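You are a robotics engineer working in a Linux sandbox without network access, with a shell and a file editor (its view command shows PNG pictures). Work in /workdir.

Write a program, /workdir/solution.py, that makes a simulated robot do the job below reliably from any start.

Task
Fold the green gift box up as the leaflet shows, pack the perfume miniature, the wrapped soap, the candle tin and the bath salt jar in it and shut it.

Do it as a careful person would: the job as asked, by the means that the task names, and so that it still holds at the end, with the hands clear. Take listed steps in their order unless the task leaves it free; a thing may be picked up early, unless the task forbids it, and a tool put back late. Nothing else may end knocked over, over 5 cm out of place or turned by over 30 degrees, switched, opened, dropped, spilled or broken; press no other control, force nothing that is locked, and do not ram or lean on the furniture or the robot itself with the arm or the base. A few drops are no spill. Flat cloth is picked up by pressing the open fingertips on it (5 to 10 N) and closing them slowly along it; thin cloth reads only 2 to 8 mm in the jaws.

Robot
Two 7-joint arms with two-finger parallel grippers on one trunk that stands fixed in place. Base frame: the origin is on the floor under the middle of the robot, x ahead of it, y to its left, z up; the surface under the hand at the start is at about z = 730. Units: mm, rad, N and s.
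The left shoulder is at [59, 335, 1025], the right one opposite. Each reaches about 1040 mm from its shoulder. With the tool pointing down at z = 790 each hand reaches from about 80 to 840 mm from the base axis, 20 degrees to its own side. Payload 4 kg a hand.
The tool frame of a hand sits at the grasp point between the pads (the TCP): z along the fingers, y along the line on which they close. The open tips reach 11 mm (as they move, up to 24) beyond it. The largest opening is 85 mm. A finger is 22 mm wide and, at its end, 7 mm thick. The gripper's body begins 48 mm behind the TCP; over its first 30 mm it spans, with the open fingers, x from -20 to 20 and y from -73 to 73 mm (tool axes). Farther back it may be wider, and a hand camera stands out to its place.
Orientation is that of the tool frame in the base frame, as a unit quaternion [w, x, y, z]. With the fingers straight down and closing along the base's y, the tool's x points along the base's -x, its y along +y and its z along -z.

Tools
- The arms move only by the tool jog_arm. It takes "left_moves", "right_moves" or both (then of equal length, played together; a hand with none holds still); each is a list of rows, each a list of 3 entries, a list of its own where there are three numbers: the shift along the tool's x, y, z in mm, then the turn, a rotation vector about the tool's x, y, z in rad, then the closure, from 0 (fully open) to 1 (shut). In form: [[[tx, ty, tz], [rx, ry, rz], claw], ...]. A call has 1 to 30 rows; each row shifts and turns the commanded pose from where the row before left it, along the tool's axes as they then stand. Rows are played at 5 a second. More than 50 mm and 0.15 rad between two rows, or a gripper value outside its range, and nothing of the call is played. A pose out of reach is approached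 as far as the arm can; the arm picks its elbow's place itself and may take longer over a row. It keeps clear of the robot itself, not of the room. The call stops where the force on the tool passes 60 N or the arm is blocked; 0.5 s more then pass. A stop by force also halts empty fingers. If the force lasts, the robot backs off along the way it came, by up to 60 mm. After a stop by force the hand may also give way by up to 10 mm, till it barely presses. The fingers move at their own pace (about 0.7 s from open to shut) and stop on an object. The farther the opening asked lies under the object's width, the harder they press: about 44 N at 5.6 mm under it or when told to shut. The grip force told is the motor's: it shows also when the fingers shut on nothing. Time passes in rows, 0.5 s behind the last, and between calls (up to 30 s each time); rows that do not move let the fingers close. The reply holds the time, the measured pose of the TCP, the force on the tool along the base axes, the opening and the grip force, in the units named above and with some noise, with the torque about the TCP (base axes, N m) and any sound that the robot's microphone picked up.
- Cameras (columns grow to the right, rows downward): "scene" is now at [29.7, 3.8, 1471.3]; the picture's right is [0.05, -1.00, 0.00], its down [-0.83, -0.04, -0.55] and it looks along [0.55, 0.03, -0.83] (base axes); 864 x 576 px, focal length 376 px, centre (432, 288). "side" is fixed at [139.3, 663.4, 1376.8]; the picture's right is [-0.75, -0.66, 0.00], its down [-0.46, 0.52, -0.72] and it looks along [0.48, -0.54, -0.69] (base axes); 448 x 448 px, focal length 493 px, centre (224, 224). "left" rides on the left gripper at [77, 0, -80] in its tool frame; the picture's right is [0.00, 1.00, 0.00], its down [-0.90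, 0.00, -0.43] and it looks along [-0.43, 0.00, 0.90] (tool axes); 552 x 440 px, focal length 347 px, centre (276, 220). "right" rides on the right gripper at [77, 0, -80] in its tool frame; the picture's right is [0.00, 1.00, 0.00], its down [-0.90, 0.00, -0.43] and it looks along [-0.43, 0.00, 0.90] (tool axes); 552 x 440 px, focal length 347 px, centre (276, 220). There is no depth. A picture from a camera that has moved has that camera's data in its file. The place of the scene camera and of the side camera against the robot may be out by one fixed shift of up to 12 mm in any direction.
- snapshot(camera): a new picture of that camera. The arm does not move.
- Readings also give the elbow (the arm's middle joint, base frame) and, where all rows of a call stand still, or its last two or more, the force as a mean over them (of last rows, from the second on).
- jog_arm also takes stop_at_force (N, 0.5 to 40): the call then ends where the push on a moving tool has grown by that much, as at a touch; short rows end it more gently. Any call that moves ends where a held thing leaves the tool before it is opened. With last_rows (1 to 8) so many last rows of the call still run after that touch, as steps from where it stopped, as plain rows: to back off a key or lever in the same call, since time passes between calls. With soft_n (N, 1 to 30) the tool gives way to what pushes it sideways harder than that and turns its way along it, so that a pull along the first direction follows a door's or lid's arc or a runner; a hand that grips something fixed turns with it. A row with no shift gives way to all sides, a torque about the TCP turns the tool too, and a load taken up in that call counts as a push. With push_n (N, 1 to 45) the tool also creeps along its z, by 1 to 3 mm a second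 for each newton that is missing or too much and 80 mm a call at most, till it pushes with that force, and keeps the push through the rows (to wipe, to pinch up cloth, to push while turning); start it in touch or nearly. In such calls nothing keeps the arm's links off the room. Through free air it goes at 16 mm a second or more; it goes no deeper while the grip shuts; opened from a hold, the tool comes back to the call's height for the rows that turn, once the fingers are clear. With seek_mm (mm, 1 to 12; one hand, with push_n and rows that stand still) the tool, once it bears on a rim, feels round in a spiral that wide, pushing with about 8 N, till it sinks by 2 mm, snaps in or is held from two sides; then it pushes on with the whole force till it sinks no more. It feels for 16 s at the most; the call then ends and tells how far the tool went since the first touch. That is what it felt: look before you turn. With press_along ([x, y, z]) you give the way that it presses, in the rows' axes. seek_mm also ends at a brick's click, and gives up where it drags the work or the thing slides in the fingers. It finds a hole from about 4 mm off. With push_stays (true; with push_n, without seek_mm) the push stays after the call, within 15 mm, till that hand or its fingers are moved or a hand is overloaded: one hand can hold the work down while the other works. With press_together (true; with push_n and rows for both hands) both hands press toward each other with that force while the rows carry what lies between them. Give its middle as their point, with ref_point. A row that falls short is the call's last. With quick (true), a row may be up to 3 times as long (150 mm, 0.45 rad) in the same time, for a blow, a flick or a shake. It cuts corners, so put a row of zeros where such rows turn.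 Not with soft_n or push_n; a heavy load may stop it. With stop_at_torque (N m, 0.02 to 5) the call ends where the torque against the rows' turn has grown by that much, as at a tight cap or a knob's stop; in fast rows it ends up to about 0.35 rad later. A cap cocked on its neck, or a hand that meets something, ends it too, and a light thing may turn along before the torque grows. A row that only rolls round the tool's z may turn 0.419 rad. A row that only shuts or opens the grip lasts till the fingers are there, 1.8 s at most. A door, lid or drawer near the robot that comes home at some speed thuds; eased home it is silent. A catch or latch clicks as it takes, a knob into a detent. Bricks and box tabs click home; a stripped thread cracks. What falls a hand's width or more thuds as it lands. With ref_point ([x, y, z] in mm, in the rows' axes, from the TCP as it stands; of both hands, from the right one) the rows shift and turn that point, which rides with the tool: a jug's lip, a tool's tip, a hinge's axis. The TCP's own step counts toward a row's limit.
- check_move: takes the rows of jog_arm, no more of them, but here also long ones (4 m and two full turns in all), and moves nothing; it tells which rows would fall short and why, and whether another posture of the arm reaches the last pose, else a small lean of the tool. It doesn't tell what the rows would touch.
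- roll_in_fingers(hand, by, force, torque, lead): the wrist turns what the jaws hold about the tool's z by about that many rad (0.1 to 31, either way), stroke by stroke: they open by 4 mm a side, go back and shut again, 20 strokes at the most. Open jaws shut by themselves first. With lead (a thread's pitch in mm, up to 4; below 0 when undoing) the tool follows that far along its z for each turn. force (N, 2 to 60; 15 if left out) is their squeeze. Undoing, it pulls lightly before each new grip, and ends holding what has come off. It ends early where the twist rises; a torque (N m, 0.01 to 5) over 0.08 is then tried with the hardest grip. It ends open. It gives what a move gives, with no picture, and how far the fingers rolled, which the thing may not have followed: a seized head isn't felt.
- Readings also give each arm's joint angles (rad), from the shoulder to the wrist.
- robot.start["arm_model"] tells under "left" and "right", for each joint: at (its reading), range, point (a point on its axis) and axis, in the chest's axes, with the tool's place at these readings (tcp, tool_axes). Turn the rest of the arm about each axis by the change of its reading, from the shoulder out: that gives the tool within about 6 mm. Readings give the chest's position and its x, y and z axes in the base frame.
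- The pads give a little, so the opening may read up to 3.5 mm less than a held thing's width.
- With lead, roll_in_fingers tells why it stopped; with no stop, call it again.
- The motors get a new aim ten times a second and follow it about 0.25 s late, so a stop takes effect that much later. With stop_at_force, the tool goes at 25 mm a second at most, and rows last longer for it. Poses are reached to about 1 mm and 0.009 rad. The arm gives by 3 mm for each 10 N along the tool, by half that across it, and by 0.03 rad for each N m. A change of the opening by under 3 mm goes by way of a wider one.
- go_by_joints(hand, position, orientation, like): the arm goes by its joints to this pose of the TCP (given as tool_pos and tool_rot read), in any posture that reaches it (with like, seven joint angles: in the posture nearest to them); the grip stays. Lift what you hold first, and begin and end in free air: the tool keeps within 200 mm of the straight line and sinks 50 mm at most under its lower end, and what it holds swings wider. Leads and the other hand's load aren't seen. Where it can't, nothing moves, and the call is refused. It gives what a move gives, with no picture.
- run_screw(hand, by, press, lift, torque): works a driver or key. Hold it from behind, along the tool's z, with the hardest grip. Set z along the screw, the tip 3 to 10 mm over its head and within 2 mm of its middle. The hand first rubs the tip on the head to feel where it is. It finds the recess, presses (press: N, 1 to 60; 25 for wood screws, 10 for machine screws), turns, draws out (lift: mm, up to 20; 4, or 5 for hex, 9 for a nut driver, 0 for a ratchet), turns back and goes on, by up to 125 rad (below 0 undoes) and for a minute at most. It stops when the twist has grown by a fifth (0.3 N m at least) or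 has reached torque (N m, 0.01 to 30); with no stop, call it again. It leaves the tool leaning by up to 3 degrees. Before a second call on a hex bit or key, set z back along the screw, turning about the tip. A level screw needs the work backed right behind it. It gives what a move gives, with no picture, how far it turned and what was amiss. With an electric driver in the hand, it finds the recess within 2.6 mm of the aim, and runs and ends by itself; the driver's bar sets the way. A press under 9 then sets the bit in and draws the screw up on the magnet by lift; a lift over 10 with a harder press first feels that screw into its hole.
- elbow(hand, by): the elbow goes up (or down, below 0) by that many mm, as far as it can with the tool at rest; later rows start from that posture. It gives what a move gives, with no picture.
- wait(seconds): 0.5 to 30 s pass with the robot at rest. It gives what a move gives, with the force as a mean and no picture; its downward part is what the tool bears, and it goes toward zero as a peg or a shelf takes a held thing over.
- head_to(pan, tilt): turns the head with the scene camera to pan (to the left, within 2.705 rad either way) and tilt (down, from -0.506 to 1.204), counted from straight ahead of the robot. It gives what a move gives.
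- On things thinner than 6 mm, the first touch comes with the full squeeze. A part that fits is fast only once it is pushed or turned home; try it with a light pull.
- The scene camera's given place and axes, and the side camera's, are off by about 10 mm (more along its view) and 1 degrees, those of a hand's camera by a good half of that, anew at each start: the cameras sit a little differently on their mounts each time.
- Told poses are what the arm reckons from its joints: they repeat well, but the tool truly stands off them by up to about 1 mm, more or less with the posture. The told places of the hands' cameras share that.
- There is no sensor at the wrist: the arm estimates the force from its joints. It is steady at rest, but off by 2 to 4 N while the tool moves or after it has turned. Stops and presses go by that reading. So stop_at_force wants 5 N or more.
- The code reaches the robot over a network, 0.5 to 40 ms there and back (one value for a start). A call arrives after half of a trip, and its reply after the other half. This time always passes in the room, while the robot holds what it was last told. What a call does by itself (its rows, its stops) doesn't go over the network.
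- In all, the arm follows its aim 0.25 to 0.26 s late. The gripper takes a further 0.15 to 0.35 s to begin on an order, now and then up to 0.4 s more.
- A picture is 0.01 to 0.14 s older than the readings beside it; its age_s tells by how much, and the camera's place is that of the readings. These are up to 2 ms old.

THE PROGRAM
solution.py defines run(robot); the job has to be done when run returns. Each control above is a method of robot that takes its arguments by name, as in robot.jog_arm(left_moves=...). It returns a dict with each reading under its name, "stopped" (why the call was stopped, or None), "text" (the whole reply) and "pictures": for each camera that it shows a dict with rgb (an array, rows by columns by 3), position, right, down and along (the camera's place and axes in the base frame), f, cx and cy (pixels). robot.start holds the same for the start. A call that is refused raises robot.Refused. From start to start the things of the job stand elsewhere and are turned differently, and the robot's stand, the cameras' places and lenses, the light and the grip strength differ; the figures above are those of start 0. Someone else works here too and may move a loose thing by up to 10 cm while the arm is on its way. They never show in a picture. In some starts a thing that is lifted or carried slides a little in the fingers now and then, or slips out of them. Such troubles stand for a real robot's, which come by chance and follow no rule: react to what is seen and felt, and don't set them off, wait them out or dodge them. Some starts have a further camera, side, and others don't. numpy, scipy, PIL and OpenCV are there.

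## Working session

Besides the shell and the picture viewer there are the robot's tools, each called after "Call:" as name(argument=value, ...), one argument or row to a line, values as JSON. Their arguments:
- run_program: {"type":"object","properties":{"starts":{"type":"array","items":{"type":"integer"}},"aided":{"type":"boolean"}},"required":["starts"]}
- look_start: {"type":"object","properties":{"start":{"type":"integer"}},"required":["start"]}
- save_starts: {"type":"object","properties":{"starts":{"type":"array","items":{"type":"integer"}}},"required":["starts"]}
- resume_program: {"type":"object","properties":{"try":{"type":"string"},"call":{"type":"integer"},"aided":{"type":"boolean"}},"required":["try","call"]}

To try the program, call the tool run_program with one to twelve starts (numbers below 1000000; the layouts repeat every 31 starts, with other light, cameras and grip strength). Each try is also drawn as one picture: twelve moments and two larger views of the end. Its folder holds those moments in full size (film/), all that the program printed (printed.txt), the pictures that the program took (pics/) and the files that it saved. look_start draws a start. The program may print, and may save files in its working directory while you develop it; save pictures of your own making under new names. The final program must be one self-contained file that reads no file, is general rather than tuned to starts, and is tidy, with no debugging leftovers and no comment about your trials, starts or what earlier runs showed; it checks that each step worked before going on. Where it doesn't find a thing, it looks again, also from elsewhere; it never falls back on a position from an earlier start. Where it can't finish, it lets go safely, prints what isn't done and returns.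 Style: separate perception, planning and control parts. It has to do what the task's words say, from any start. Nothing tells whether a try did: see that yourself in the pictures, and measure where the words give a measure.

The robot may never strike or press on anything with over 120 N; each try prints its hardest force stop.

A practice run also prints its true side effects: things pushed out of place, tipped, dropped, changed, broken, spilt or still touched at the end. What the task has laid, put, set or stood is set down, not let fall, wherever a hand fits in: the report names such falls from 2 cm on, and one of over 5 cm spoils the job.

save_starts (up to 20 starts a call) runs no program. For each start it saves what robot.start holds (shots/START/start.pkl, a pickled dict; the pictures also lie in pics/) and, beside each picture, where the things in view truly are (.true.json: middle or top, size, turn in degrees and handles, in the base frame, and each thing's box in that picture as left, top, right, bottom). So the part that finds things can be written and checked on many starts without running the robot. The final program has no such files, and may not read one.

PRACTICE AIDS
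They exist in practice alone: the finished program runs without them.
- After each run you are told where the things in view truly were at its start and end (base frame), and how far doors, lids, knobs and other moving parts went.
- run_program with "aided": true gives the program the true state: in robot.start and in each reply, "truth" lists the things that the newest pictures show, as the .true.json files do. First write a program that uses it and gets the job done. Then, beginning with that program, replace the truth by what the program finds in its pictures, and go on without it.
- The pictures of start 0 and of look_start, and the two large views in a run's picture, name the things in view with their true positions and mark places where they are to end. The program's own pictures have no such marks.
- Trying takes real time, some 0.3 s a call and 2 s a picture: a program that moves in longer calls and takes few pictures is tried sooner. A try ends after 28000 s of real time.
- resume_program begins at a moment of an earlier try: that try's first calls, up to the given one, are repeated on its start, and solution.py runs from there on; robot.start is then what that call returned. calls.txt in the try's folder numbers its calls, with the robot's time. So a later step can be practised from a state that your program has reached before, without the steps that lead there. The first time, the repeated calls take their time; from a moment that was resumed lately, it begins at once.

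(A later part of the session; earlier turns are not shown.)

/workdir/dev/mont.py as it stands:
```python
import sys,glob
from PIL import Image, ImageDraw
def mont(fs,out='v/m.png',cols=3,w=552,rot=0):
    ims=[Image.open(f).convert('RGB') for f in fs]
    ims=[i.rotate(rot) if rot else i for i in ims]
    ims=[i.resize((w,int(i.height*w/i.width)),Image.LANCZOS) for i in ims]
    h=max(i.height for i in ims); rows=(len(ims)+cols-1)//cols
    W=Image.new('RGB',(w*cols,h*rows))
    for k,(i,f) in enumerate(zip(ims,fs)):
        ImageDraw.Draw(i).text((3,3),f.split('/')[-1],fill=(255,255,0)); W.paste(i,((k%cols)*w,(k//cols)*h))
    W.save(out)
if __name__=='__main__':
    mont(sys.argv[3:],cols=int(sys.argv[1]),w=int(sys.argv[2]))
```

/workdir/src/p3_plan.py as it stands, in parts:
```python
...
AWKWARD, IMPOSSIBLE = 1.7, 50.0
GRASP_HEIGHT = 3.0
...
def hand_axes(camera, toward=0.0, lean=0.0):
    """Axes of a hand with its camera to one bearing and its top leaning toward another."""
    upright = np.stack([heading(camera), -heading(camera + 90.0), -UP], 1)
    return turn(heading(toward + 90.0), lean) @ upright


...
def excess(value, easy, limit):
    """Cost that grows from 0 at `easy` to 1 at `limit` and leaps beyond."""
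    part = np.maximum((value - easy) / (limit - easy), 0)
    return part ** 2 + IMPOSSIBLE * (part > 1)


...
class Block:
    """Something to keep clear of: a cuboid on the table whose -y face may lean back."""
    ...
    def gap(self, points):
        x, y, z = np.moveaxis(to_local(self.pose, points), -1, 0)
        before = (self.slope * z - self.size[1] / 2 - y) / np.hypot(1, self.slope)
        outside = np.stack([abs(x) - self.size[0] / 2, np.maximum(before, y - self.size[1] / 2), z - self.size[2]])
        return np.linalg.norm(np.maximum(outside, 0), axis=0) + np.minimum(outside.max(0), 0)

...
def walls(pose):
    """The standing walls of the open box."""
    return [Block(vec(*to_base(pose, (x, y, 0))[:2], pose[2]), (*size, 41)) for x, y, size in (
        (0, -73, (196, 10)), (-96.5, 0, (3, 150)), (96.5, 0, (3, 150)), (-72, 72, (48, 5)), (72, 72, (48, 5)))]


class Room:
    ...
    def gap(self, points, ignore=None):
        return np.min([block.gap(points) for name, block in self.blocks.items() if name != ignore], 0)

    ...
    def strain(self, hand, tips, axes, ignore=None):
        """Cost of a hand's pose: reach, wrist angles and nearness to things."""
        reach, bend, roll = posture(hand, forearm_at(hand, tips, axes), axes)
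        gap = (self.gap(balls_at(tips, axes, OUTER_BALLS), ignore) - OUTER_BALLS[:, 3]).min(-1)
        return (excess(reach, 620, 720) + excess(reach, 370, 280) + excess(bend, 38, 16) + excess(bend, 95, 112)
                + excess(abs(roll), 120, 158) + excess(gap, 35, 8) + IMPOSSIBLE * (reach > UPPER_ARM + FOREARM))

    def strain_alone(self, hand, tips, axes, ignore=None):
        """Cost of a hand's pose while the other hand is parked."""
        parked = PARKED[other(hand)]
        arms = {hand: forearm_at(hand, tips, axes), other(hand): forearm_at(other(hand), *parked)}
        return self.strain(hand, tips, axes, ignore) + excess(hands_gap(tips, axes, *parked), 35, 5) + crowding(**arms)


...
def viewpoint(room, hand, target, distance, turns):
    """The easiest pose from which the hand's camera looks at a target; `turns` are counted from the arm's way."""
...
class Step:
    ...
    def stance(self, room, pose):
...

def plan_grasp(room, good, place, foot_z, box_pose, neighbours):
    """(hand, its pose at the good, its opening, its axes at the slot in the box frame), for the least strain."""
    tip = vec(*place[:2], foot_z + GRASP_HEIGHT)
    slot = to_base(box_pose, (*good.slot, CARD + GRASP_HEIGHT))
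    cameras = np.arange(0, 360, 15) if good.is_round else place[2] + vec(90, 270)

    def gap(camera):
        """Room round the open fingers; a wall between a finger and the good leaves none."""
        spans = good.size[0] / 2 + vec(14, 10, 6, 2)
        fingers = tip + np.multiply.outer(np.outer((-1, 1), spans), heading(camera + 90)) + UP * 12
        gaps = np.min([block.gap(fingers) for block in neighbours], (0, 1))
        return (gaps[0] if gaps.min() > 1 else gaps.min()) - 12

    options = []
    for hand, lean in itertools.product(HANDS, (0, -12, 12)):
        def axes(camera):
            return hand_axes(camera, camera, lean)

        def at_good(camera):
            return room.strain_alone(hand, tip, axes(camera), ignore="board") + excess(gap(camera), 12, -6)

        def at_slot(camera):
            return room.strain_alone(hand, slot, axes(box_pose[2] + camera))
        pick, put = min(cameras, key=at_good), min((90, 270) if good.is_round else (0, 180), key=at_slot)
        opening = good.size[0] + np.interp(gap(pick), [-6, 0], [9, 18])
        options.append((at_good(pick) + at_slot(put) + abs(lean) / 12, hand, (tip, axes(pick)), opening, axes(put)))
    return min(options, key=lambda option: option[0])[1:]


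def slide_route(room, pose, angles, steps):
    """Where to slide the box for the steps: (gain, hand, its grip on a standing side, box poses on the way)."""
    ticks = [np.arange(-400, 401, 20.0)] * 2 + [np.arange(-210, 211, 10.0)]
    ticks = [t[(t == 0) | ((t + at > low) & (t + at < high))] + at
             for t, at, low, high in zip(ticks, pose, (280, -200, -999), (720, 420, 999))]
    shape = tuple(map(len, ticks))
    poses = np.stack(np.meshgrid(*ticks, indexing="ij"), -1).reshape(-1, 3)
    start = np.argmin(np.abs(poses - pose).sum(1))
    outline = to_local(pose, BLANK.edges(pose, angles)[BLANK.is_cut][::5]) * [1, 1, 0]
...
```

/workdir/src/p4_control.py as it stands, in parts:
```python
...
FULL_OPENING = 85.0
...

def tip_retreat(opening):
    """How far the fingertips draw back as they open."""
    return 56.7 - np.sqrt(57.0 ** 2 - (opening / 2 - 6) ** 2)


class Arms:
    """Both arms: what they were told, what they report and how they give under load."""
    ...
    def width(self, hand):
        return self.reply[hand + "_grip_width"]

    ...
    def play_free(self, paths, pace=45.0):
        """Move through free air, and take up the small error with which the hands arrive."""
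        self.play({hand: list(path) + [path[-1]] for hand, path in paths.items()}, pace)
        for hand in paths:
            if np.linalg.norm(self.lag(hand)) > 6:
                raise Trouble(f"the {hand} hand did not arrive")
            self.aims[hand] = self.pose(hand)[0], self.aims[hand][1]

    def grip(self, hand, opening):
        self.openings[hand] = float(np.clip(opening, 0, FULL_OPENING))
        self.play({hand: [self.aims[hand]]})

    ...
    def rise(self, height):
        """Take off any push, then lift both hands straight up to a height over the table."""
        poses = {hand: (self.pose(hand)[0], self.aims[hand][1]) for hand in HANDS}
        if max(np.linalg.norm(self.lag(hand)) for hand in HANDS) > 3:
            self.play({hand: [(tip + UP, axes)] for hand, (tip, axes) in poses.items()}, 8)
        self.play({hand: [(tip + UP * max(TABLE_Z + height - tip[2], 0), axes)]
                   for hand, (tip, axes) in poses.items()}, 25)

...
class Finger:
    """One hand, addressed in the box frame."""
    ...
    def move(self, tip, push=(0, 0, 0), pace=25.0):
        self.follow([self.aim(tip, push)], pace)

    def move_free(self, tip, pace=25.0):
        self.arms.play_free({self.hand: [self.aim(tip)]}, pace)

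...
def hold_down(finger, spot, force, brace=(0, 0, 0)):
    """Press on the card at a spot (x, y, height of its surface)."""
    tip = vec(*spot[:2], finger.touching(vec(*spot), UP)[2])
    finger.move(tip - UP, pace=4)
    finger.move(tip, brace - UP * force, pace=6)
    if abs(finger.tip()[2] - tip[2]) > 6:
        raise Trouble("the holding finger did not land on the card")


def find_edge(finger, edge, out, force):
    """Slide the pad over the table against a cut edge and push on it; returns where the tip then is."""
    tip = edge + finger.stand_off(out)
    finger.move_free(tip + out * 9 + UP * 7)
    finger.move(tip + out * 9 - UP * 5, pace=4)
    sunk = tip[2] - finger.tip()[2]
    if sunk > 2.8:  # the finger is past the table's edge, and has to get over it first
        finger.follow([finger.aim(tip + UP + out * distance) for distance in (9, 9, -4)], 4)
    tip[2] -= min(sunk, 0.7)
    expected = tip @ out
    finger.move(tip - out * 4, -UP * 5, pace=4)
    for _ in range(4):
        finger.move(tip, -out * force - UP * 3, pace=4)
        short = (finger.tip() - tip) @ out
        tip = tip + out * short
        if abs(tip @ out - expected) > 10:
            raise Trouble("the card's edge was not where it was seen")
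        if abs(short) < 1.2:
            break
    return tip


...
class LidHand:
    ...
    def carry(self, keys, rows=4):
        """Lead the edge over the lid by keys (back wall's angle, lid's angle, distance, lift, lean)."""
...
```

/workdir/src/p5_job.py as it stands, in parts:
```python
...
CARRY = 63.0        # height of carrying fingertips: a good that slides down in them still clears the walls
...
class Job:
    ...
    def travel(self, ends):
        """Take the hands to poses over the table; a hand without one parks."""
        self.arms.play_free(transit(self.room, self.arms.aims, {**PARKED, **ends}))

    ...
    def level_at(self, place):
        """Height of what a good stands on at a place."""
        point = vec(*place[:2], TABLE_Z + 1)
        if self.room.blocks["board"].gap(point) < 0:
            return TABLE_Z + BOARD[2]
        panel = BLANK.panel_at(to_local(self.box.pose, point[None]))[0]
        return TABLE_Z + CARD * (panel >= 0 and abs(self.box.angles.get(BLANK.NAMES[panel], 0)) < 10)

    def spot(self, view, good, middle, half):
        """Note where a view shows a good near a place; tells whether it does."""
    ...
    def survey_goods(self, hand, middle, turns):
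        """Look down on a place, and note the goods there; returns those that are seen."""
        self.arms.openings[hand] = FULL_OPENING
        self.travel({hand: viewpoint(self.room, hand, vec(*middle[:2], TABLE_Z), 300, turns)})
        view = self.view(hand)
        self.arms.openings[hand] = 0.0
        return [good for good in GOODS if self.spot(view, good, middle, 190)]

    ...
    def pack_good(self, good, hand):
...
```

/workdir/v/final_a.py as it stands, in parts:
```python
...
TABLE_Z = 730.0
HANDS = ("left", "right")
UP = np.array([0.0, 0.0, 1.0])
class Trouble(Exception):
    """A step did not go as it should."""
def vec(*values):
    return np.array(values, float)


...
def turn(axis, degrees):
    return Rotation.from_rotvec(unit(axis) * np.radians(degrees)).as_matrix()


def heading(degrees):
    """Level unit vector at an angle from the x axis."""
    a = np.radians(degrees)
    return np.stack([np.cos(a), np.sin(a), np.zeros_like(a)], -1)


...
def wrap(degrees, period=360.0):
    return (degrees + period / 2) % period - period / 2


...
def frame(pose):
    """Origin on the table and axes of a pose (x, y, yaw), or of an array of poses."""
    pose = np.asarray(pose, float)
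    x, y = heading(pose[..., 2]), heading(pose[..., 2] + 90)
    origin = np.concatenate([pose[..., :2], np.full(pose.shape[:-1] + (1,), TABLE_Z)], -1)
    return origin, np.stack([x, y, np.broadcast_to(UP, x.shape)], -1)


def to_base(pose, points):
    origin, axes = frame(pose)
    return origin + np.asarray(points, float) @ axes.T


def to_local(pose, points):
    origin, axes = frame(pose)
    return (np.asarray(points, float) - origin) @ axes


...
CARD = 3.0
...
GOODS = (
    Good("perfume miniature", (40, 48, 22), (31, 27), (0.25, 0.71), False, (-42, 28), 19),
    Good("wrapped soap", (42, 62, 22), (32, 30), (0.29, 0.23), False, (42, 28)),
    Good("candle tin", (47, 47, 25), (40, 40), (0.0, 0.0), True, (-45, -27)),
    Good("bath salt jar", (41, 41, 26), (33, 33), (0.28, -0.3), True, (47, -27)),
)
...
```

```bash
cd /workdir && cat src/p5_job.py; cat dev/build.py; cat dev/wrap.py
```

```text
# ======================================================================================
# The job
# ======================================================================================

HOVER = 105.0
CARRY = 63.0        # height of carrying fingertips: a good that slides down in them still clears the walls
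TRIES = 4


class Job:
    """Goes through the leaflet's steps, and checks each before the next."""

    def __init__(self, robot):
        self.robot, self.arms, self.room, self.box = robot, Arms(robot), Room(), Box()
        self.cameras = {name: Camera(name) for name in ("scene",) + HANDS}
        self.head = tuple(robot.start["head pan, tilt"])
        self.steps = leaflet_steps()
        self.step, self.tries = None, Counter()
        self.places = {}        # where each good was last seen
        self.laid = set()       # the goods that a hand has set down in the box
        self.packed = set()     # those of them that were last seen in their places
        self.held = None        # a hand, the good that it has closed on, and its pose then

    # ---- looking

    def view(self, name):
        return View(self.cameras[name], self.robot.snapshot(camera=name)["pictures"][name], self.arms.balls())

    def look(self, names=("scene",) + HANDS, moved=()):
        """Update the box from new pictures; returns how far it was from where it was expected."""
        before = to_base(self.box.pose, Room.BORNE)
        if not self.box.track([self.view(name) for name in names], moved):
            raise Trouble("the box is not where it was expected")
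        return np.linalg.norm(to_base(self.box.pose, Room.BORNE) - before, axis=1).max()

    def inspect(self, panel, moved):
        """Look at a panel from two sides, with the hand that gets there more easily."""
        target = BLANK.edges(self.box.pose, self.box.angles)[BLANK.owned_by([panel])].mean(0)
        distance = max(240, self.hover_height() + 130)
        poses = {hand: [viewpoint(self.room, hand, target, distance, turns) for turns in ([-90, -60, -30], [30, 60, 90])]
                 for hand in HANDS}
        hand = min(HANDS, key=lambda hand: sum(self.room.strain_alone(hand, *pose) for pose in poses[hand]))
        views = []
        for pose in poses[hand]:
            self.travel({hand: pose})
            views += [self.view(hand), self.view("scene")]
        if not self.box.track(views, moved):
            raise Trouble("the box is not where it was expected")

    def seek(self, what, finder, least):
        """(view, pose) of a thing in the scene camera; the head turns if the thing isn't in sight."""
        for number, (pan, tilt) in enumerate([(0, 0), (0.5, 0), (-0.5, 0), (0, -0.3)]):
            if number:
                self.arms.call("head_to", pan=self.head[0] + pan, tilt=self.head[1] + tilt)
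            view = self.view("scene")
            score, pose = finder(view)
            if score > least:
                break
        if number:
            self.arms.call("head_to", pan=self.head[0], tilt=self.head[1])
        if score <= least:
            raise Trouble(f"the {what} cannot be found")
        return view, pose

    def find_box(self):
        """Look for the box all over the table."""
        scene, pose = self.seek("box", lambda view: search_box(view, self.box.angles), 0.3)
        self.box.pose = fit_box([scene], pose, self.box.angles, spans=(15, 8, 4))[0]
        return scene

    def survey(self):
        """Find the blank, learn the cameras' errors from it, and map what stands round it."""
        self.arms.unwind()
        self.map_room(self.find_box())
        views = [view for hand in HANDS for view in self.calibrate(hand)]
        self.travel({})
        scene = self.view("scene")
        outlines = fit_box(views + [scene], self.box.pose, {}, cameras=[scene.camera], spans=(40, 25, 15, 8, 4, 3, 2))[2]
        if not all(fits([outline]) for outline in outlines):
            raise Trouble("the pictures of the blank do not agree")
        self.map_room(scene)

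    def calibrate(self, hand):
        """Learn how a hand's camera sits, from three views of the blank."""
        views = []
        for swing in (-110, 0, 110):
            self.travel({hand: viewpoint(self.room, hand, to_base(self.box.pose, (0, 50, 0)), 330, [swing, swing * 0.8])})
            views.append(self.view(hand))
        self.box.pose = fit_box(views, self.box.pose, {}, cameras=[self.cameras[hand]], spans=(30, 20, 12, 8, 4, 2, 1.5))[0]
        return views

    def map_room(self, scene):
        room = Room()
        room.note_table(to_base(self.box.pose, Room.BORNE))
        room.add("board", Block(self.seek("board", find_board, 0.3)[1], BOARD[:2] + (36,)))
        room.add("leaflet", Block(self.seek("leaflet", find_leaflet, 0.3)[1], LEAFLET, LEAFLET_SLOPE))
        room.note_table(find_table(scene, room.table, BLANK.edges(self.box.pose, {})))
        self.room = room

    # ---- moving

    def hover_height(self):
        return max(HOVER, self.box.height() + 30)

    def above(self, tip, axes):
        """The pose in the base frame that hovers over a pose in the box frame."""
        return to_base(self.box.pose, (*tip[:2], self.hover_height())), frame(self.box.pose)[1] @ axes

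    def travel(self, ends):
        """Take the hands to poses over the table; a hand without one parks."""
        self.arms.play_free(transit(self.room, self.arms.aims, {**PARKED, **ends}))

    def approach(self, keys):
        """Hover over the first key poses, and make sure that the box is still there."""
        self.travel({hand: self.above(*poses[0]) for hand, poses in keys.items()})
        if self.look(("scene", *keys)) > 20:
            raise Trouble("the box has been moved")

    def take_stance(self, stance, force, brace=(0, 0, 0)):
        """Bring both hands down and hold the card with one; returns the working and the holding finger."""
        self.approach(stance.keys)
        worker, holder = (Finger(self.arms, hand, self.box) for hand in (stance.worker, other(stance.worker)))
        firsts = {finger: stance.keys[finger.hand][0] for finger in (worker, holder)}
        self.arms.play_free({finger.hand: [finger.aim((*tip[:2], max(tip[2], 18)), axes=axes)]
                             for finger, (tip, axes) in firsts.items()}, 25)
        hold_down(holder, (*firsts[holder][0][:2], CARD), force, brace)
        seen_from_above = self.box.pose
        shift = self.look()
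        if shift > 12:
            raise Trouble("the box has been moved")
        if shift < 6:
            self.box.pose = seen_from_above
        return worker, holder

    def slide_box(self, hand, grip, poses):
        """Pinch a standing side and slide the box through the poses."""
        self.approach({hand: [grip]})
        finger, (tip, axes) = Finger(self.arms, hand, self.box), grip
        self.arms.grip(hand, 24)
        self.arms.play_free({hand: [finger.aim(tip, axes=axes)]}, 15)
        self.arms.grip(hand, 0)
        try:
            self.arms.play({hand: [(to_base(pose, tip), frame(pose)[1] @ axes) for pose in poses]}, 20)
        finally:
            now, now_axes = self.arms.pose(hand)
            yaw = bearing(now_axes[:, 0]) - bearing(axes[:, 0])
            self.box.pose = vec(*(now - frame((0, 0, yaw))[1] @ tip)[:2], yaw)
            self.arms.grip(hand, 24)
        self.arms.rise(HOVER)
        self.arms.grip(hand, 0)
        self.look(("scene", hand))

    # ---- the steps

    def raise_flap(self, step, stance):
        out, length = step.where
        hinge = (stance.keys[stance.worker][0][0] - out * (length + 22)) * [1, 1, 0]
        worker, _ = self.take_stance(stance, 34, out * 5)
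        standing = self.box.angles.get(step.name, 0)
        if standing < 22:
            force = 18 if step.name == "flap" else 16
            lift_edge(worker, find_edge(worker, hinge + out * length, out, force), out, length, force, 7)
        angle, force, seconds = (100, 6, 1) if step.name == "flap" else (157, 14, 2.5)
        again = self.tries[step.name] * (standing > step.goal[step.name] - 15)
        crease(worker, hinge, out, length, angle + min(4 * again, 9), force, seconds * (1 + again))

    def swing_ear(self, step, stance):
        worker, _ = self.take_stance(stance, 22)
        angle, force, seconds = (160, 5, 4) if step.where[1] > 0 else (155, 3, 1.5)
        swing_ear(worker, *step.where, angle, force, seconds * (1 + self.tries[step.name]))
        square_side(worker, *step.where)

    def roll_wall(self, step, stance):
        out, folds = vec(0, -1, 0), [self.box.angles.get(name, 0) for name in FRONT_STRIP]
        worker, holder = self.take_stance(stance, 30, out * 3)
        if folds[0] <= ROLLED:
            self.arms.clicks = 0
        if sum(folds) < 25:
            tip = find_edge(worker, out * 158, out, 10)
            loosen_edge(worker, tip, out, 10)
            lift_edge(worker, tip, out, 81.5, 9, 1)
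            folds = 60, 0, 0
        roll_wall(worker, *folds)
        holder.move(holder.tip(), vec(0, 10, -36), pace=5)
        push_tabs(worker)

    def shut_lid(self, step, stance):
        worker, holder = self.take_stance(stance, 32)
        back, front = LidHand(worker, 1), LidHand(holder, -1)
        crease_lid(back)
        holder.move(holder.tip() + UP, pace=8)
        holder.move(holder.tip() + UP * 55)
        crease_back_wall(back, front)
        pin_lid(back)
        tuck_lid(back, front)

    def pack(self, step, stance):
        for good in GOODS:
            if good not in self.places:
                self.search_good(good, stance.worker)
            if good not in self.packed:
                self.pack_good(good, stance.worker)
        seen = self.survey_goods(stance.worker, self.box.pose, [-30, 0, 30])
        for good in GOODS:
            if good not in seen:
                self.search_good(good, stance.worker)

    # ---- the goods

    def level_at(self, place):
        """Height of what a good stands on at a place."""
        point = vec(*place[:2], TABLE_Z + 1)
        if self.room.blocks["board"].gap(point) < 0:
            return TABLE_Z + BOARD[2]
        panel = BLANK.panel_at(to_local(self.box.pose, point[None]))[0]
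        return TABLE_Z + CARD * (panel >= 0 and abs(self.box.angles.get(BLANK.NAMES[panel], 0)) < 10)

    def spot(self, view, good, middle, half):
        """Note where a view shows a good near a place; tells whether it does."""
        score, place = find_good(view, good, middle, half, self.level_at(middle), 2.0)
        score, place = find_good(view, good, place, 8, self.level_at(place))
        rivals = [find_good(view, rival, place, 8, self.level_at(place), 2.0)[0] for rival in GOODS if rival is not good]
        if score < max(0.35, *rivals):
            return False
        self.places[good] = place
        self.packed.discard(good)
        if good in self.laid and np.abs(to_local(self.box.pose, (*place[:2], 0))[:2] - good.slot).max() < 10:
            self.packed.add(good)
        return True

    def survey_goods(self, hand, middle, turns):
        """Look down on a place, and note the goods there; returns those that are seen."""
        self.arms.openings[hand] = FULL_OPENING
        self.travel({hand: viewpoint(self.room, hand, vec(*middle[:2], TABLE_Z), 300, turns)})
        view = self.view(hand)
        self.arms.openings[hand] = 0.0
        return [good for good in GOODS if self.spot(view, good, middle, 190)]

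    def search_good(self, good, hand):
        self.packed.discard(good)
        middles = [self.places.pop(good)] if good in self.places else []
        board, box = self.room.blocks["board"].pose, self.box.pose
        for turns, middle in itertools.product(([-30, 0, 30], [-110, -80, 80, 110]), middles + [board, box, (board + box) / 2]):
            if good in self.survey_goods(hand, middle, turns):
                return
        raise Trouble(f"the {good.name} cannot be found")

    def pick(self, good, hand):
        """Take a good in the hand that suits; returns that hand and its axes at the slot."""
        arms = self.arms
        for _ in range(3):
            neighbours = walls(self.box.pose) + [Block(place, another.outline) for another, place in self.places.items()
                                                 if another is not good]
            planned = self.places[good]
            hand, (tip, axes), arms.openings[hand], put = plan_grasp(
                self.room, good, planned, self.level_at(planned), self.box.pose, neighbours)
            self.travel({hand: (tip + UP * 70, axes)})
            if not self.spot(self.view(hand), good, planned, 25):
                self.search_good(good, hand)
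            elif np.linalg.norm((self.places[good] - planned)[:2]) < 10 and abs(wrap(self.places[good][2] - planned[2], 180)) < 15:
                break
        else:
            raise Trouble(f"the {good.name} is not seen the same twice")
        place = self.places[good]
        tip, axes = vec(*place[:2], tip[2]), turn(UP, wrap(place[2] - planned[2], 180)) @ axes
        arms.play_free({hand: [(tip + UP * 32, axes), (tip + UP * 14, axes)]}, 12)
        arms.play_free({hand: [(tip, axes)]}, 6)
        self.held = hand, good, (tip, axes)
        self.laid.discard(good)
        arms.grip(hand, 0)
        if abs(arms.width(hand) - good.size[0] + 1.5) > 5:
            raise Trouble(f"the {good.name} is not in the fingers")
        return hand, put

    def carry(self, hand, tip, axes):
        """Lift what a hand holds, and take it over a place."""
        lifted, there = ((vec(*at[:2], TABLE_Z + CARRY), turned) for at, turned in (self.arms.aims[hand], (tip, axes)))
        poses, count = glide(self.room, hand, lifted, there)
        self.arms.play({hand: [lifted]}, 12)
        self.arms.play_free({hand: list(zip(*poses(count)))}, 30)

    def pack_good(self, good, hand):
        hand, put = self.pick(good, hand)
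        arms, finger = self.arms, Finger(self.arms, hand, self.box)
        self.carry(hand, *finger.aim((*good.slot, 0), axes=put))
        self.look(("scene", hand))
        arms.play_free({hand: [finger.aim((*good.slot, CARRY), axes=put)]}, 20)
        finger.move((*good.slot, 22), pace=8)
        if arms.lag(hand)[2] < -5:
            raise Trouble(f"the {good.name} met something over its place")
        set_down(arms, hand)
        self.held, self.places[good] = None, to_base(self.box.pose, (*good.slot, 0))
        self.laid.add(good)
        arms.rise(HOVER)
        if not self.spot(self.view(hand), good, self.places[good], 25):
            self.search_good(good, hand)
        arms.openings[hand] = 0.0
        if good not in self.packed:
            raise Trouble(f"the {good.name} is not in its place")

    # ---- the order of things

    def fault(self, step):
        """What is still amiss about a step, if anything."""
        for panel, least in step.goal.items():
            if self.box.angles.get(panel, 0) < least:
                return f"the {panel} stands at {self.box.angles.get(panel, 0):.0f} degrees"
        if step.motion == "roll_wall" and self.arms.clicks < TABS:
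            return "the tabs have not clicked home"
        if step.motion == "pack" and len(self.packed) < len(GOODS):
            return "not all the goods are in their places"
        return None

    def todo(self):
        return [step for step in self.steps if self.fault(step)]

    def choose(self):
        """The next step and the stance for it, after sliding the box to a better place if need be."""
        def easiest():
            return min(((step, step.stance(self.room, self.box.pose)) for step in due(self.todo())),
                       key=lambda choice: choice[1].cost)
        step, stance = easiest()
        if stance.cost > 1.4:
            gain, *route = slide_route(self.room, self.box.pose, self.box.angles, self.todo())
            if gain > 0.7:
                self.slide_box(*route)
                step, stance = easiest()
        return step, stance

    def take_stock(self):
        """See how the box stands after a step; look closer, or all over the table, where that isn't clear."""
        moved, goal = (self.step.leaves, self.step.goal) if self.step else ({}, {})
        found = self.box.track([self.view(name) for name in self.cameras], moved)
        doubtful = [panel for panel, least in goal.items() if panel in self.box.unseen or self.box.angles.get(panel, 0) < least]
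        if not found:
            self.travel({})
            self.find_box()
        if doubtful or not found:
            self.inspect((doubtful + ["floor"])[0], moved)

    def advance(self):
        self.step = None
        self.step, stance = self.choose()
        self.step.misses[stance.worker][stance.way] += 1
        getattr(self, self.step.motion)(self.step, stance)
        self.box.angles.update(self.step.leaves)
        self.arms.rise(self.hover_height())
        self.take_stock()
        if self.fault(self.step):
            raise Trouble(self.fault(self.step))

    def let_go(self):
        """Put back what is held, take off any push and lift both hands clear."""
        arms = self.arms
        if self.held:
            (hand, good, picked), self.held = self.held, None
            if arms.width(hand) > 15:
                with suppress(Trouble):
                    if arms.pose(hand)[0][2] > picked[0][2] + 8:
                        self.carry(hand, *picked)
                with suppress(Trouble):
                    set_down(arms, hand)
            self.places[good] = vec(*arms.pose(hand)[0][:2], self.places[good][2])
        with suppress(Trouble):
            arms.rise(HOVER + 110 * (self.step is self.steps[-1]))
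        arms.wait(0.5)
        arms.aims = {hand: arms.pose(hand) for hand in HANDS}
        if min(tip[2] for tip, _ in arms.aims.values()) < TABLE_Z + 70:
            raise Trouble("the hands cannot be lifted")
        arms.openings = dict.fromkeys(HANDS, 0.0)
        if arms.is_cramped:
            arms.unwind()

    def run(self):
        surveyed, settled = False, True
        while not settled or self.todo():
            try:
                if not settled:
                    self.let_go()
                if not surveyed:
                    self.survey()
                elif not settled:
                    self.take_stock()
                else:
                    self.advance()
                surveyed = settled = True
            except Trouble as trouble:
                name, settled = self.step.name if self.step else None, False
                self.tries[name] += 1
                if self.tries[name] >= TRIES * (2 if name == "goods" else 1):
                    print(f"Giving up, since {trouble}. Not done:", ", ".join(step.name for step in self.todo()))
                    break
        with suppress(Trouble):
            if not settled:
                self.let_go()
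            self.travel({})


def run(robot):
    Job(robot).run()
"""build.py [final] [opt=a,b] [trace=a,b] [stop=a] [resume=DIR:CALL] [extra=file]"""
import sys,glob,pickle,zlib,base64
A=dict((a.split('=',1)+[''])[:2] for a in sys.argv[1:])
s='\n\n'.join(open(f).read().rstrip('\n')+'\n' for f in sorted(glob.glob('/workdir/src/p*.py')))
if 'final' not in A:
    L=lambda k:[x.replace('_',' ') if k=='stop' else x for x in A.get(k,'').split(',') if x]
    R=[]
    for x in L('resume'):
        d,at=x.split(':'); ck=pickle.load(open(f'/workdir/runs/{d}/ck.pkl','rb')); at=max(k for k in ck if k<=int(at)); print(d,'resume at',at,pickle.loads(ck[at])['todo'][:2]); R.append((at,base64.b64encode(zlib.compress(ck[at])).decode()))
    s+=f'\nOPT={L("opt")}; TRACE={L("trace")}; STOP={L("stop")}; RESUME={R!r}\n'+open('/workdir/dev/wrap.py').read()
    if 'extra' in A: s+=open(A['extra']).read()
compile(s,'solution.py','exec'); open('/workdir/solution.py','w').write(s)

# ---------------- dev wrapper
import builtins, pickle, time, traceback, base64, zlib, functools
np.set_printoptions(suppress=True, precision=1, linewidth=220)
_log = open('log.txt', 'w')
def say(*a): builtins.print(*a, file=_log, flush=True)
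TN = {'left lid wing': 'left wing', 'right lid wing': 'right wing', 'lid flap': 'flap'}
SH = {'left side':'Ls','right side':'Rs','left front ear':'Lfe','right front ear':'Rfe','left back ear':'Lbe','right back ear':'Rbe','front wall':'FW','wall top':'WT','inner wall':'IW','back wall':'BW','lid':'Lid','left wing':'Lw','right wing':'Rw','flap':'Fl'}
class Spy:
    def __init__(s, r):
        s.r = r; s.start = r.start; s.Refused = r.Refused; s.n = 0; s.T = {}; s.shots = 0; s.clock = r.start.get('clock', 0); s.note(r.start)
    def note(s, rep):
        s.clock = rep.get('clock', s.clock)
        for t in rep.get('truth') or []:
            n = t['name'].replace('green gift box ', ''); s.T[TN.get(n, n)] = t
    def __getattr__(s, k):
        f = getattr(s.r, k)
        def g(**kw):
            s.n += 1; rep = f(**kw); s.note(rep)
            if k == 'snapshot': s.shots += 1
            else:
                odd = [l for l in rep['text'].split('\n') if ': [' not in l and 'grip_' not in l and 'clock' not in l and 'joints allow' not in l and 'stops so far' not in l and l.strip() not in ('stopped: no', 'stopped: None', '')]
                if odd: say('    #%d' % s.n, ' / '.join(odd)[:200])
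            return rep
        return g
    def angles(s): return {n: s.T[n]['now'] for n in SH if n in s.T}
    def pose(s):
        b = s.T.get('green gift box'); return b and vec(*b['centre'][:2], b['yaw'])
def angs(a, only=None): return ' '.join('%s%.0f' % (SH[n], v) for n, v in a.items() if (abs(v) > 1.5 if only is None else n in only))
J = None; LOOKS = []; CK = {}
def state(tag, f=None):
    s = '  %-10s t%.0f ' % (tag, J.robot.clock) + angs(J.robot.angles(), getattr(J, 'focus', None))
    b = J.robot.T.get('green gift box')
    if b and b['tilt']: s += ' tilt%d' % b['tilt']
    for h in ([f.hand] if f else HANDS):
        t = to_local(J.box.pose, J.arms.pose(h)[0])
        if t[2] < 150:
            F = np.linalg.solve(J.arms.give(h), J.arms.lag(h)) @ frame(J.box.pose)[1]
            s += ' |%s %.1f,%.1f,%.1f F%.0f,%.0f,%.0f' % (h[0], *t, *F) + (' w%.1f' % J.arms.width(h) if J.arms.width(h) > .5 else '')
    say(s)
def traced(name):
    f = globals()[name]
    def g(*a, **k):
        try: return f(*a, **k)
        finally: state(name)
    globals()[name] = g
for _n in TRACE: traced(_n)
_wait = Arms.wait
def wait(s, seconds):
    _wait(s, seconds)
    if 'wait' in OPT: state('wait')
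Arms.wait = wait
_view = Job.view
def view(s, name):
    v = _view(s, name); v.shot = s.robot.shots; return v
Job.view = view
_track = Box.track
def track(s, views, moved=(), *a, **k):
    before = (s.pose.copy(), dict(s.angles)); t0 = time.process_time(); ok = _track(s, views, moved, *a, **k); R = J.robot; tp, ta = R.pose(), R.angles()
    LOOKS.append(dict(views=[(v.camera.name, v.shot, v.balls, v.camera.mount.copy(), v.camera.gains) for v in views], before=before, moved=list(moved), pose=tp, angles=ta, est=(s.pose.copy(), dict(s.angles)), step=getattr(J, 'stepname', ''), things={g.name: R.T.get(g.name) for g in GOODS}))
    pickle.dump(LOOKS, open('looks.pkl', 'wb'))
    if tp is not None:
        e = s.pose - tp; e[2] = wrap(e[2])
        if moved or not ok or np.abs(e).max() > 3.5 or 'looks' in OPT:
            say('  look%d' % (len(LOOKS) - 1), ''.join(v.camera.name[0] for v in views), '' if ok else 'LOST', 'err', e, ' '.join('%s%.0f/%.0f' % (SH[n], s.angles.get(n, 0), ta.get(n, np.nan)) for n in SH if n in moved or abs(s.angles.get(n, 0) - ta.get(n, 0)) > 8 and n in ta), '%.1fs' % (time.process_time() - t0))
        if 'truepose' in OPT and (not ok or np.abs(e).max() > 3): s.pose = tp; ok = True
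        if 'trueangles' in OPT: s.angles.update({n: v for n, v in ta.items() if abs(v) > 3 or n in s.angles})
    elif moved or not ok:
        say('  look%d' % (len(LOOKS) - 1), '' if ok else 'LOST', s.pose, angs(s.angles, moved))
    return ok
Box.track = track
def logged(name, text):
    f = getattr(Job, name)
    def g(s, *a, **k):
        t = text(s, *a)
        if t: say(t)
        return f(s, *a, **k)
    setattr(Job, name, g)
def steptext(s, step, stance):
    s.focus = set(step.leaves) if step.name not in ('lid',) else {'back wall', 'lid', 'flap', 'left wing', 'right wing'}; s.stepname = step.name
    def d(h):
        c, l = split_axes(stance.keys[h][0][1]); return '%s %s cam%.0f lean%.0f@%.0f' % (h[0], stance.keys[h][0][0][:2].astype(int).tolist(), c, np.degrees(np.linalg.norm(l)), bearing(l) - 90)
    return '#%d t%.0f %s cost %.1f box %s: ' % (s.robot.n, s.robot.clock, step.name.upper(), stance.cost, s.box.pose.astype(int).tolist()) + '; '.join(map(d, stance.keys))
for _n in ('raise_flap', 'swing_ear', 'roll_wall', 'shut_lid', 'pack'): logged(_n, steptext)
logged('slide_box', lambda s, h, g, p: '#%d t%.0f SLIDE %s %s -> %s' % (s.robot.n, s.robot.clock, h, p[0].astype(int).tolist(), p[-1].astype(int).tolist()))
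logged('pack_good', lambda s, g, *a: ' #%d t%.0f %s' % (s.robot.n, s.robot.clock, g.name))
logged('inspect', lambda s, p, *a: ' #%d inspect %s' % (s.robot.n, p))
logged('find_box', lambda s: s.box.pose is not None and ' #%d find_box' % s.robot.n)
SCORES = []
def scored(name):
    f = globals()[name]
    def g(*a, **k):
        r = f(*a, **k); SCORES.append('%s %.2f' % (name[name.index('_') + 1:], r[0])); return r
    globals()[name] = g
for _n in ('search_box', 'find_board', 'find_leaflet'): scored(_n)
_survey = Job.survey
def survey(s):
    try: _survey(s)
    finally:
        T = s.robot.T; err = lambda n, key, per: [np.append(s.room.blocks[n].pose[:2] - t['centre'][:2], wrap(s.room.blocks[n].pose[2] - t['yaw'], per)).round().astype(int).tolist() for k, t in T.items() if key in k and n in s.room.blocks][:1]
        say('survey', ' '.join(SCORES), err('board', 'board', 180), err('leaflet', 'leaflet', 360))
Job.survey = survey
def print(*a): say('PRINT', *a); builtins.print(*a)
_spot = Job.spot
def spot(s, view, good, *a, **k):
    ok = _spot(s, view, good, *a, **k); t = s.robot.T.get(good.name)
    if not ok and 'goods' in OPT: say('   not seen', good.name)
    elif not ok: pass
    elif t:
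        c = to_base((*t['centre'][:2], t['yaw']), (0, -9.5 if good is GOODS[0] else 0, 0)); p = s.places[good]; e = p[:2] - c[:2]; a = wrap(p[2] - t['yaw'], 1 if good.is_round else 180)
        if np.abs(e).max() > 2.5 or abs(a) > 4 or t['tilt']: say('   seen', good.name, e, round(a), 'tilt', t['tilt'])
    return ok
Job.spot = spot
_T = Trouble.__init__
def _tinit(s, *a):
    say('  !! #%d t%.0f' % (J.robot.n, J.robot.clock), *a); Exception.__init__(s, *a)
    if J.box.pose is not None: state('trouble')
Trouble.__init__ = _tinit
_advance = Job.advance
def advance(s, *a, **k):
    s.arms.wait(0.5)
    d = dict(clicks=s.arms.clicks, aims=s.arms.aims, openings=s.arms.openings, model=s.arms.model, pose=s.box.pose, angles=s.box.angles, todo=[x.name for x in s.todo()], tries=s.tries, places={g.name: p for g, p in s.places.items()}, packed=[g.name for g in s.packed], laid=[g.name for g in s.laid],
             cams={n: (c.mount, c.gains) for n, c in s.cameras.items()}, blocks={n: (b.pose, b.size, b.slope) for n, b in s.room.blocks.items()}, table=s.room.table)
    CK[s.robot.n] = pickle.dumps(d); pickle.dump(CK, open('ck.pkl', 'wb')); say('@%d' % s.robot.n) if 'ck' in OPT else 0
    if s.todo()[0].name in STOP: raise SystemExit
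    return _advance(s, *a, **k)
Job.advance = advance
_init = Job.__init__
def init(s, robot):
    global J
    J = s
    if RESUME:
        RESUME_AT, d = min(((at, pickle.loads(zlib.decompress(base64.b64decode(r)))) for at, r in RESUME), key=lambda c: sum(np.linalg.norm(c[1]['aims'][h][0] + UP * TIP - robot.start[h + '_tool_pos']) for h in HANDS)); robot.start = dict(robot.start, arm_model=d['model'])
    _init(s, robot)
    if RESUME:
        s.arms.aims, s.arms.openings, s.box.pose, s.box.angles, s.tries = d['aims'], d['openings'], d['pose'], d['angles'], d['tries']
        s.tries = Counter(s.tries); s.arms.clicks = d.get('clicks', 0); s.packed = {g for g in GOODS if g.name in d.get('packed', ())}; s.laid = {g for g in GOODS if g.name in d.get('laid', d.get('packed', ()))}; s.places = {g: d['places'][g.name] for g in GOODS if g.name in d['places']}
        for n, (m, g) in d['cams'].items(): s.cameras[n].mount, s.cameras[n].gains = m, g
        s.room.blocks = {n: Block(*b) for n, b in d['blocks'].items()}; s.room.table = d['table']; s.survey = lambda: None; robot.n = RESUME_AT
Job.__init__ = init
_run = run
def run(robot):
    t0 = time.time(); R = Spy(robot)
    try: _run(R)
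    except (SystemExit, Trouble): pass
    except Exception: say(traceback.format_exc())
    say('END #%d t%.0f real %.0f cpu %.0f' % (R.n, R.clock, time.time() - t0, time.process_time()), angs(R.angles()), 'todo', [x.name for x in J.todo()][:3])
```

```bash
cd /workdir && ls runs/080_start1024/pics | grep png | tail -32; sed -n '285,332p' runs/080_start1024/calls.txt
```

```text
302_right.png
304_right.png
306_right.png
312_scene.png
313_left.png
314_right.png
316_right.png
318_right.png
324_scene.png
325_left.png
326_right.png
328_right.png
334_scene.png
335_left.png
336_right.png
338_right.png
344_scene.png
345_left.png
346_right.png
348_right.png
354_scene.png
355_left.png
356_right.png
358_right.png
364_scene.png
365_left.png
366_right.png
368_right.png
374_scene.png
375_left.png
376_right.png
378_right.png
285 401.4 s jog_arm
286 402.4 s wait
287 402.5 s snapshot
288 402.5 s snapshot
289 402.6 s snapshot
290 404.1 s jog_arm
291 404.1 s snapshot
292 405.7 s jog_arm
293 405.7 s snapshot
294 408.0 s jog_arm
295 409.4 s jog_arm
296 410.4 s jog_arm
297 411.8 s jog_arm
298 412.8 s wait
299 412.9 s snapshot
300 412.9 s snapshot
301 413.0 s snapshot
302 414.4 s jog_arm
303 414.5 s snapshot
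304 416.8 s jog_arm
305 418.1 s jog_arm
306 419.1 s jog_arm
307 420.4 s jog_arm
308 421.5 s wait
309 421.5 s snapshot
310 421.6 s snapshot
311 421.6 s snapshot
312 423.1 s jog_arm
313 423.1 s snapshot
314 425.4 s jog_arm
315 426.8 s jog_arm
316 427.7 s jog_arm
317 429.1 s jog_arm
318 430.1 s wait
319 430.1 s snapshot
320 430.2 s snapshot
321 430.2 s snapshot
322 431.7 s jog_arm
323 431.8 s snapshot
324 434.1 s jog_arm
325 435.4 s jog_arm
326 436.4 s jog_arm
327 437.7 s jog_arm
328 438.8 s wait
329 438.8 s snapshot
330 438.9 s snapshot
331 438.9 s snapshot
332 440.4 s jog_arm
```

```bash
cd /workdir && cd runs/080_start1024/pics && ls | grep right.png | tail -24 | tr '\n' ' '; cd /workdir; python3 dev/mont.py 3 440 $(ls runs/080_start1024/pics/*right.png | tail -20 | head -6)
```

```text
250_right.png 265_right.png 268_right.png 277_right.png 281_right.png 287_right.png 302_right.png 304_right.png 306_right.png 314_right.png 316_right.png 318_right.png 326_right.png 328_right.png 336_right.png 338_right.png 346_right.png 348_right.png 356_right.png 358_right.png 366_right.png 368_right.png 376_right.png 378_right.png 
```

View /workdir/v/m.png

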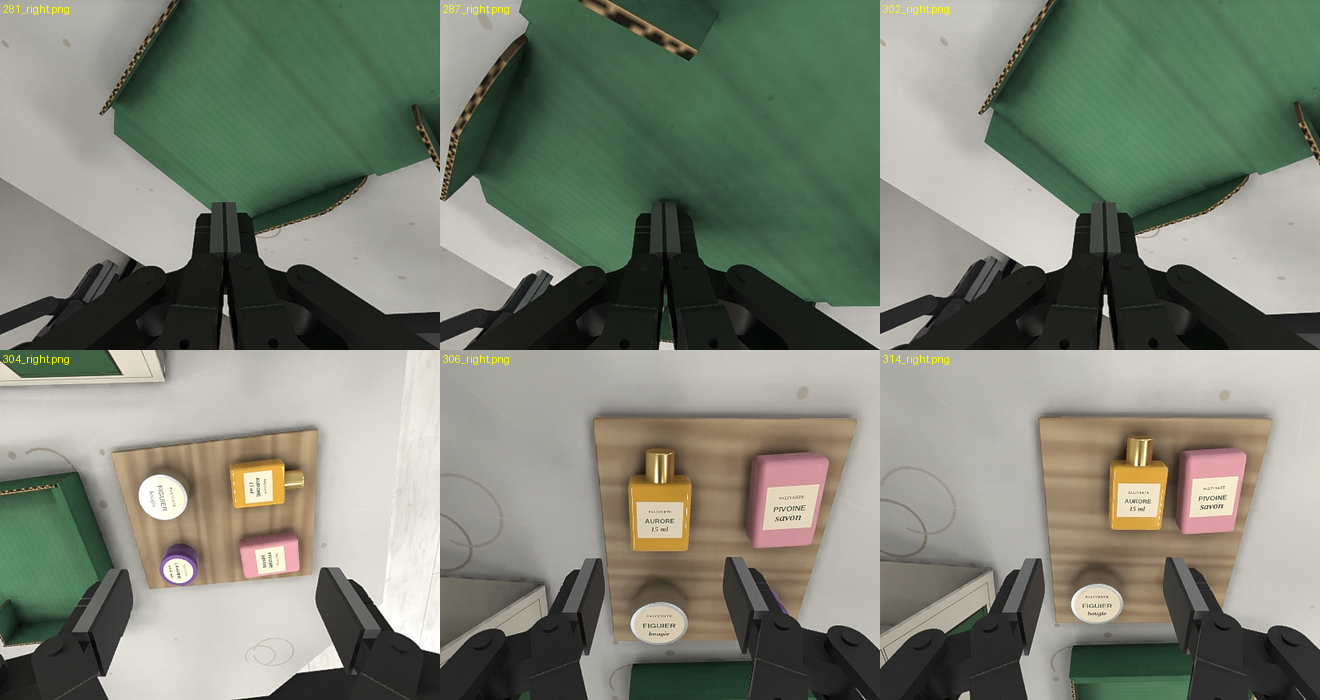

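```bash
cd /workdir && cp -r src v/src_a && python3 - <<'EOF'
import re
def sub(path, old, new):
    s=open(path).read(); assert s.count(old)==1,(path,old,s.count(old)); open(path,'w').write(s.replace(old,new))
sub('src/p4_control.py','''def tip_retreat(opening):
    """How far the fingertips draw back as they open."""
    return 56.7 - np.sqrt(57.0 ** 2 - (opening / 2 - 6) ** 2)


''','')
sub('src/p4_control.py','''def find_edge(finger, edge, out, force):''','''def drag(finger, top, shift):
    """Slide a thing along by pressing lightly on a point of its top."""
    finger.move_free(top + UP * 8, 12)
    hold_down(finger, top, 7)
    finger.move(finger.tip() + shift, -UP * 7, pace=4)


def find_edge(finger, edge, out, force):''')
sub('src/p4_control.py','''    """Press on the card at a spot (x, y, height of its surface)."""''','''    """Press on a spot (x, y, height of its surface)."""''')
sub('src/p4_control.py','''"the holding finger did not land on the card"''','''"the pressing finger did not land where it should"''')
s=open('src/p3_plan.py').read()
a=s.index('def plan_grasp('); b=s.index('def slide_route(')
s=s[:a]+'''class Pick:
    """A good where it stands among its neighbours, and the ways to get hold of it."""

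    LEAST_ROOM = -5.0

    def __init__(self, good, place, level_at, neighbours):
        self.good, self.place, self.level_at, self.neighbours = good, place, level_at, neighbours
        self.tip = vec(*place[:2], level_at(place) + GRASP_HEIGHT)
        self.cameras = np.arange(0, 360, 15) if good.is_round else place[2] + vec(90, 270)

    def gaps(self, points):
        return np.min([block.gap(points + UP * 12) for block in self.neighbours], 0)

    def finger_room(self, camera, shift=0.0):
        """Room round the open fingers; a wall between a finger and the good leaves none."""
        spans = np.outer((-1, 1), self.good.size[0] / 2 + vec(14, 10, 6, 2))
        gaps = self.gaps(self.tip + shift + np.multiply.outer(spans, heading(camera + 90))).min(0)
        return (gaps[0] if gaps.min() > 1 else gaps.min()) - 12

    def most_room(self, shift=0.0):
        return max(self.finger_room(camera, shift) for camera in self.cameras)

    def is_hemmed_in(self):
        return self.most_room() < self.LEAST_ROOM

    def way_out(self):
        """A short shift that gives the fingers room, and takes the good neither into another thing nor off its level."""
        corners = heading(np.arange(0, 360, 45.0))
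        rim = (corners if self.good.is_round else np.round(corners)) * self.good.size / 2
        rim = self.tip + rim @ frame(self.place)[1].T

        def cost(shift):
            nearest = self.gaps(rim + np.linspace(0, shift, 6)[:, None]).min(1)
            astray = np.mean([self.level_at(point) != self.level_at(self.place) for point in rim + shift])
            return (excess(self.most_room(shift), 8, self.LEAST_ROOM) + np.linalg.norm(shift) / 60 + 4 * astray
                    + IMPOSSIBLE * (nearest.min() < min(nearest[0], 5) - 1))
        return min((heading(way) * length for way in range(0, 360, 30) for length in (15, 25, 40, 60)), key=cost)

    def grasp(self, room, box_pose):
        """(hand, its axes at the good, its opening, its axes at the slot in the box frame), for the least strain."""
        slot = to_base(box_pose, (*self.good.slot, CARD + GRASP_HEIGHT))
        options = []
        for hand, lean in itertools.product(HANDS, (0, -12, 12)):
            def axes(camera):
                return hand_axes(camera, camera, lean)

            def at_good(camera):
                return (room.strain_alone(hand, self.tip, axes(camera), ignore="board")
                        + excess(self.finger_room(camera), 12, self.LEAST_ROOM))

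            def at_slot(camera):
                return room.strain_alone(hand, slot, axes(box_pose[2] + camera))
            take, put = min(self.cameras, key=at_good), min((90, 270) if self.good.is_round else (0, 180), key=at_slot)
            opening = self.good.size[0] + np.interp(self.finger_room(take), [-6, 0], [9, 18])
            options.append((at_good(take) + at_slot(put) + abs(lean) / 12, hand, axes(take), opening, axes(put)))
        return min(options, key=lambda option: option[0])[1:]


'''+s[b:]
open('src/p3_plan.py','w').write(s)

s=open('src/p5_job.py').read()
a=s.index('    def pick(self, good, hand):'); b=s.index('    def carry(self, hand, tip, axes):')
s=s[:a]+'''    def drag_clear(self, hand, pick):
        """Slide a good away from what hems it in."""
        shift, top = pick.way_out(), pick.tip + UP * (pick.good.size[2] - GRASP_HEIGHT)
        self.arms.grip(hand, 0)
        drag(Finger(self.arms, hand, self.box), to_local(self.box.pose, top), shift @ frame(self.box.pose)[1])
        self.places[pick.good] = pick.place + shift
        self.arms.rise(CARRY)

    def pick(self, good):
        """Take a good in the hand that suits; returns that hand and its axes at the slot."""
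        arms = self.arms
        for _ in range(4):
            others = [Block(place, another.outline) for another, place in self.places.items() if another is not good]
            pick = Pick(good, self.places[good], self.level_at, walls(self.box.pose) + others)
            hand, axes, arms.openings[hand], put = pick.grasp(self.room, self.box.pose)
            self.travel({hand: (pick.tip + UP * 70, axes)})
            if not self.spot(self.view(hand), good, pick.place, 25):
                self.search_good(good, hand)
                continue
            place = self.places[good]
            twist = wrap(place[2] - pick.place[2], 180)
            if np.linalg.norm((place - pick.place)[:2]) < 10 and abs(twist) < 15:
                if not pick.is_hemmed_in():
                    break
                self.drag_clear(hand, pick)
        else:
            raise Trouble(f"the fingers cannot get at the {good.name}")
        tip, axes = vec(*place[:2], pick.tip[2]), turn(UP, twist) @ axes
        arms.play_free({hand: [(tip + UP * 32, axes), (tip + UP * 14, axes)]}, 12)
        arms.play_free({hand: [(tip, axes)]}, 6)
        self.held = hand, good, (tip, axes)
        self.laid.discard(good)
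        arms.grip(hand, 0)
        if abs(arms.width(hand) - good.size[0] + 1.5) > 5:
            raise Trouble(f"the {good.name} is not in the fingers")
        return hand, put

'''+s[b:]
open('src/p5_job.py','w').write(s)
sub('src/p5_job.py','''    def pack_good(self, good, hand):
        hand, put = self.pick(good, hand)''','''    def pack_good(self, good):
        hand, put = self.pick(good)''')
sub('src/p5_job.py','''        for good in GOODS:
            if good not in self.places:
                self.search_good(good, stance.worker)
            if good not in self.packed:
                self.pack_good(good, stance.worker)
        seen = self.survey_goods(stance.worker, self.box.pose, [-30, 0, 30])
        for good in GOODS:
            if good not in seen:
                self.search_good(good, stance.worker)
''','''        self.locate([good for good in GOODS if good not in self.packed], stance.worker, self.room.blocks["board"].pose)
        for good in GOODS:
            if good not in self.packed:
                self.pack_good(good)
        self.locate(GOODS, stance.worker, self.box.pose)
''')
s=open('src/p5_job.py').read()
a=s.index('    def survey_goods('); b=s.index('    def drag_clear(')
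s=s[:a]+'''    def look_down(self, hand, middle, turns=(-30, 0, 30)):
        """A view of a place from above, with the fingers opened out of the way."""
        self.arms.openings[hand] = FULL_OPENING
        self.travel({hand: viewpoint(self.room, hand, vec(*middle[:2], TABLE_Z), 300, turns)})
        self.arms.openings[hand] = 0.0
        return self.view(hand)

    def search_good(self, good, hand):
        """Look for a good where it was last seen, then round the board and the box, then from other sides."""
        self.packed.discard(good)
        board, box = self.room.blocks["board"].pose, self.box.pose
        middles = ([self.places.pop(good)] if good in self.places else []) + [board, box, (board + box) / 2]
        for turns, middle in itertools.product(((-30, 0, 30), (-110, -80, 80, 110)), middles):
            if self.spot(self.look_down(hand, middle, turns), good, middle, 190):
                return
        raise Trouble(f"the {good.name} cannot be found")

    def locate(self, goods, hand, middle):
        """Note where goods are that should be near a place."""
        view = self.look_down(hand, middle)
        for good in goods:
            if not self.spot(view, good, middle, 190):
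                self.search_good(good, hand)

'''+s[b:]
open('src/p5_job.py','w').write(s)
EOF
sed -i "s/^logged('pack_good'/logged('drag_clear', lambda s, h, p: ' #%d drag %s %s room %.0f' % (s.robot.n, p.good.name, p.way_out(), p.most_room()))\nlogged('pack_good'/" dev/wrap.py
python3 dev/build.py opt=ck,goods && awk 'length>130' src/*.py; cat dev/dig.sh
```

```text
#!/bin/bash
for r in runs/$1_*; do echo == $r; grep -E '!!|END|PRINT|inspect|find_box|SLIDE|Trace|Error|seen|LOST' $r/log.txt | cut -c1-${2:-170}; done
```

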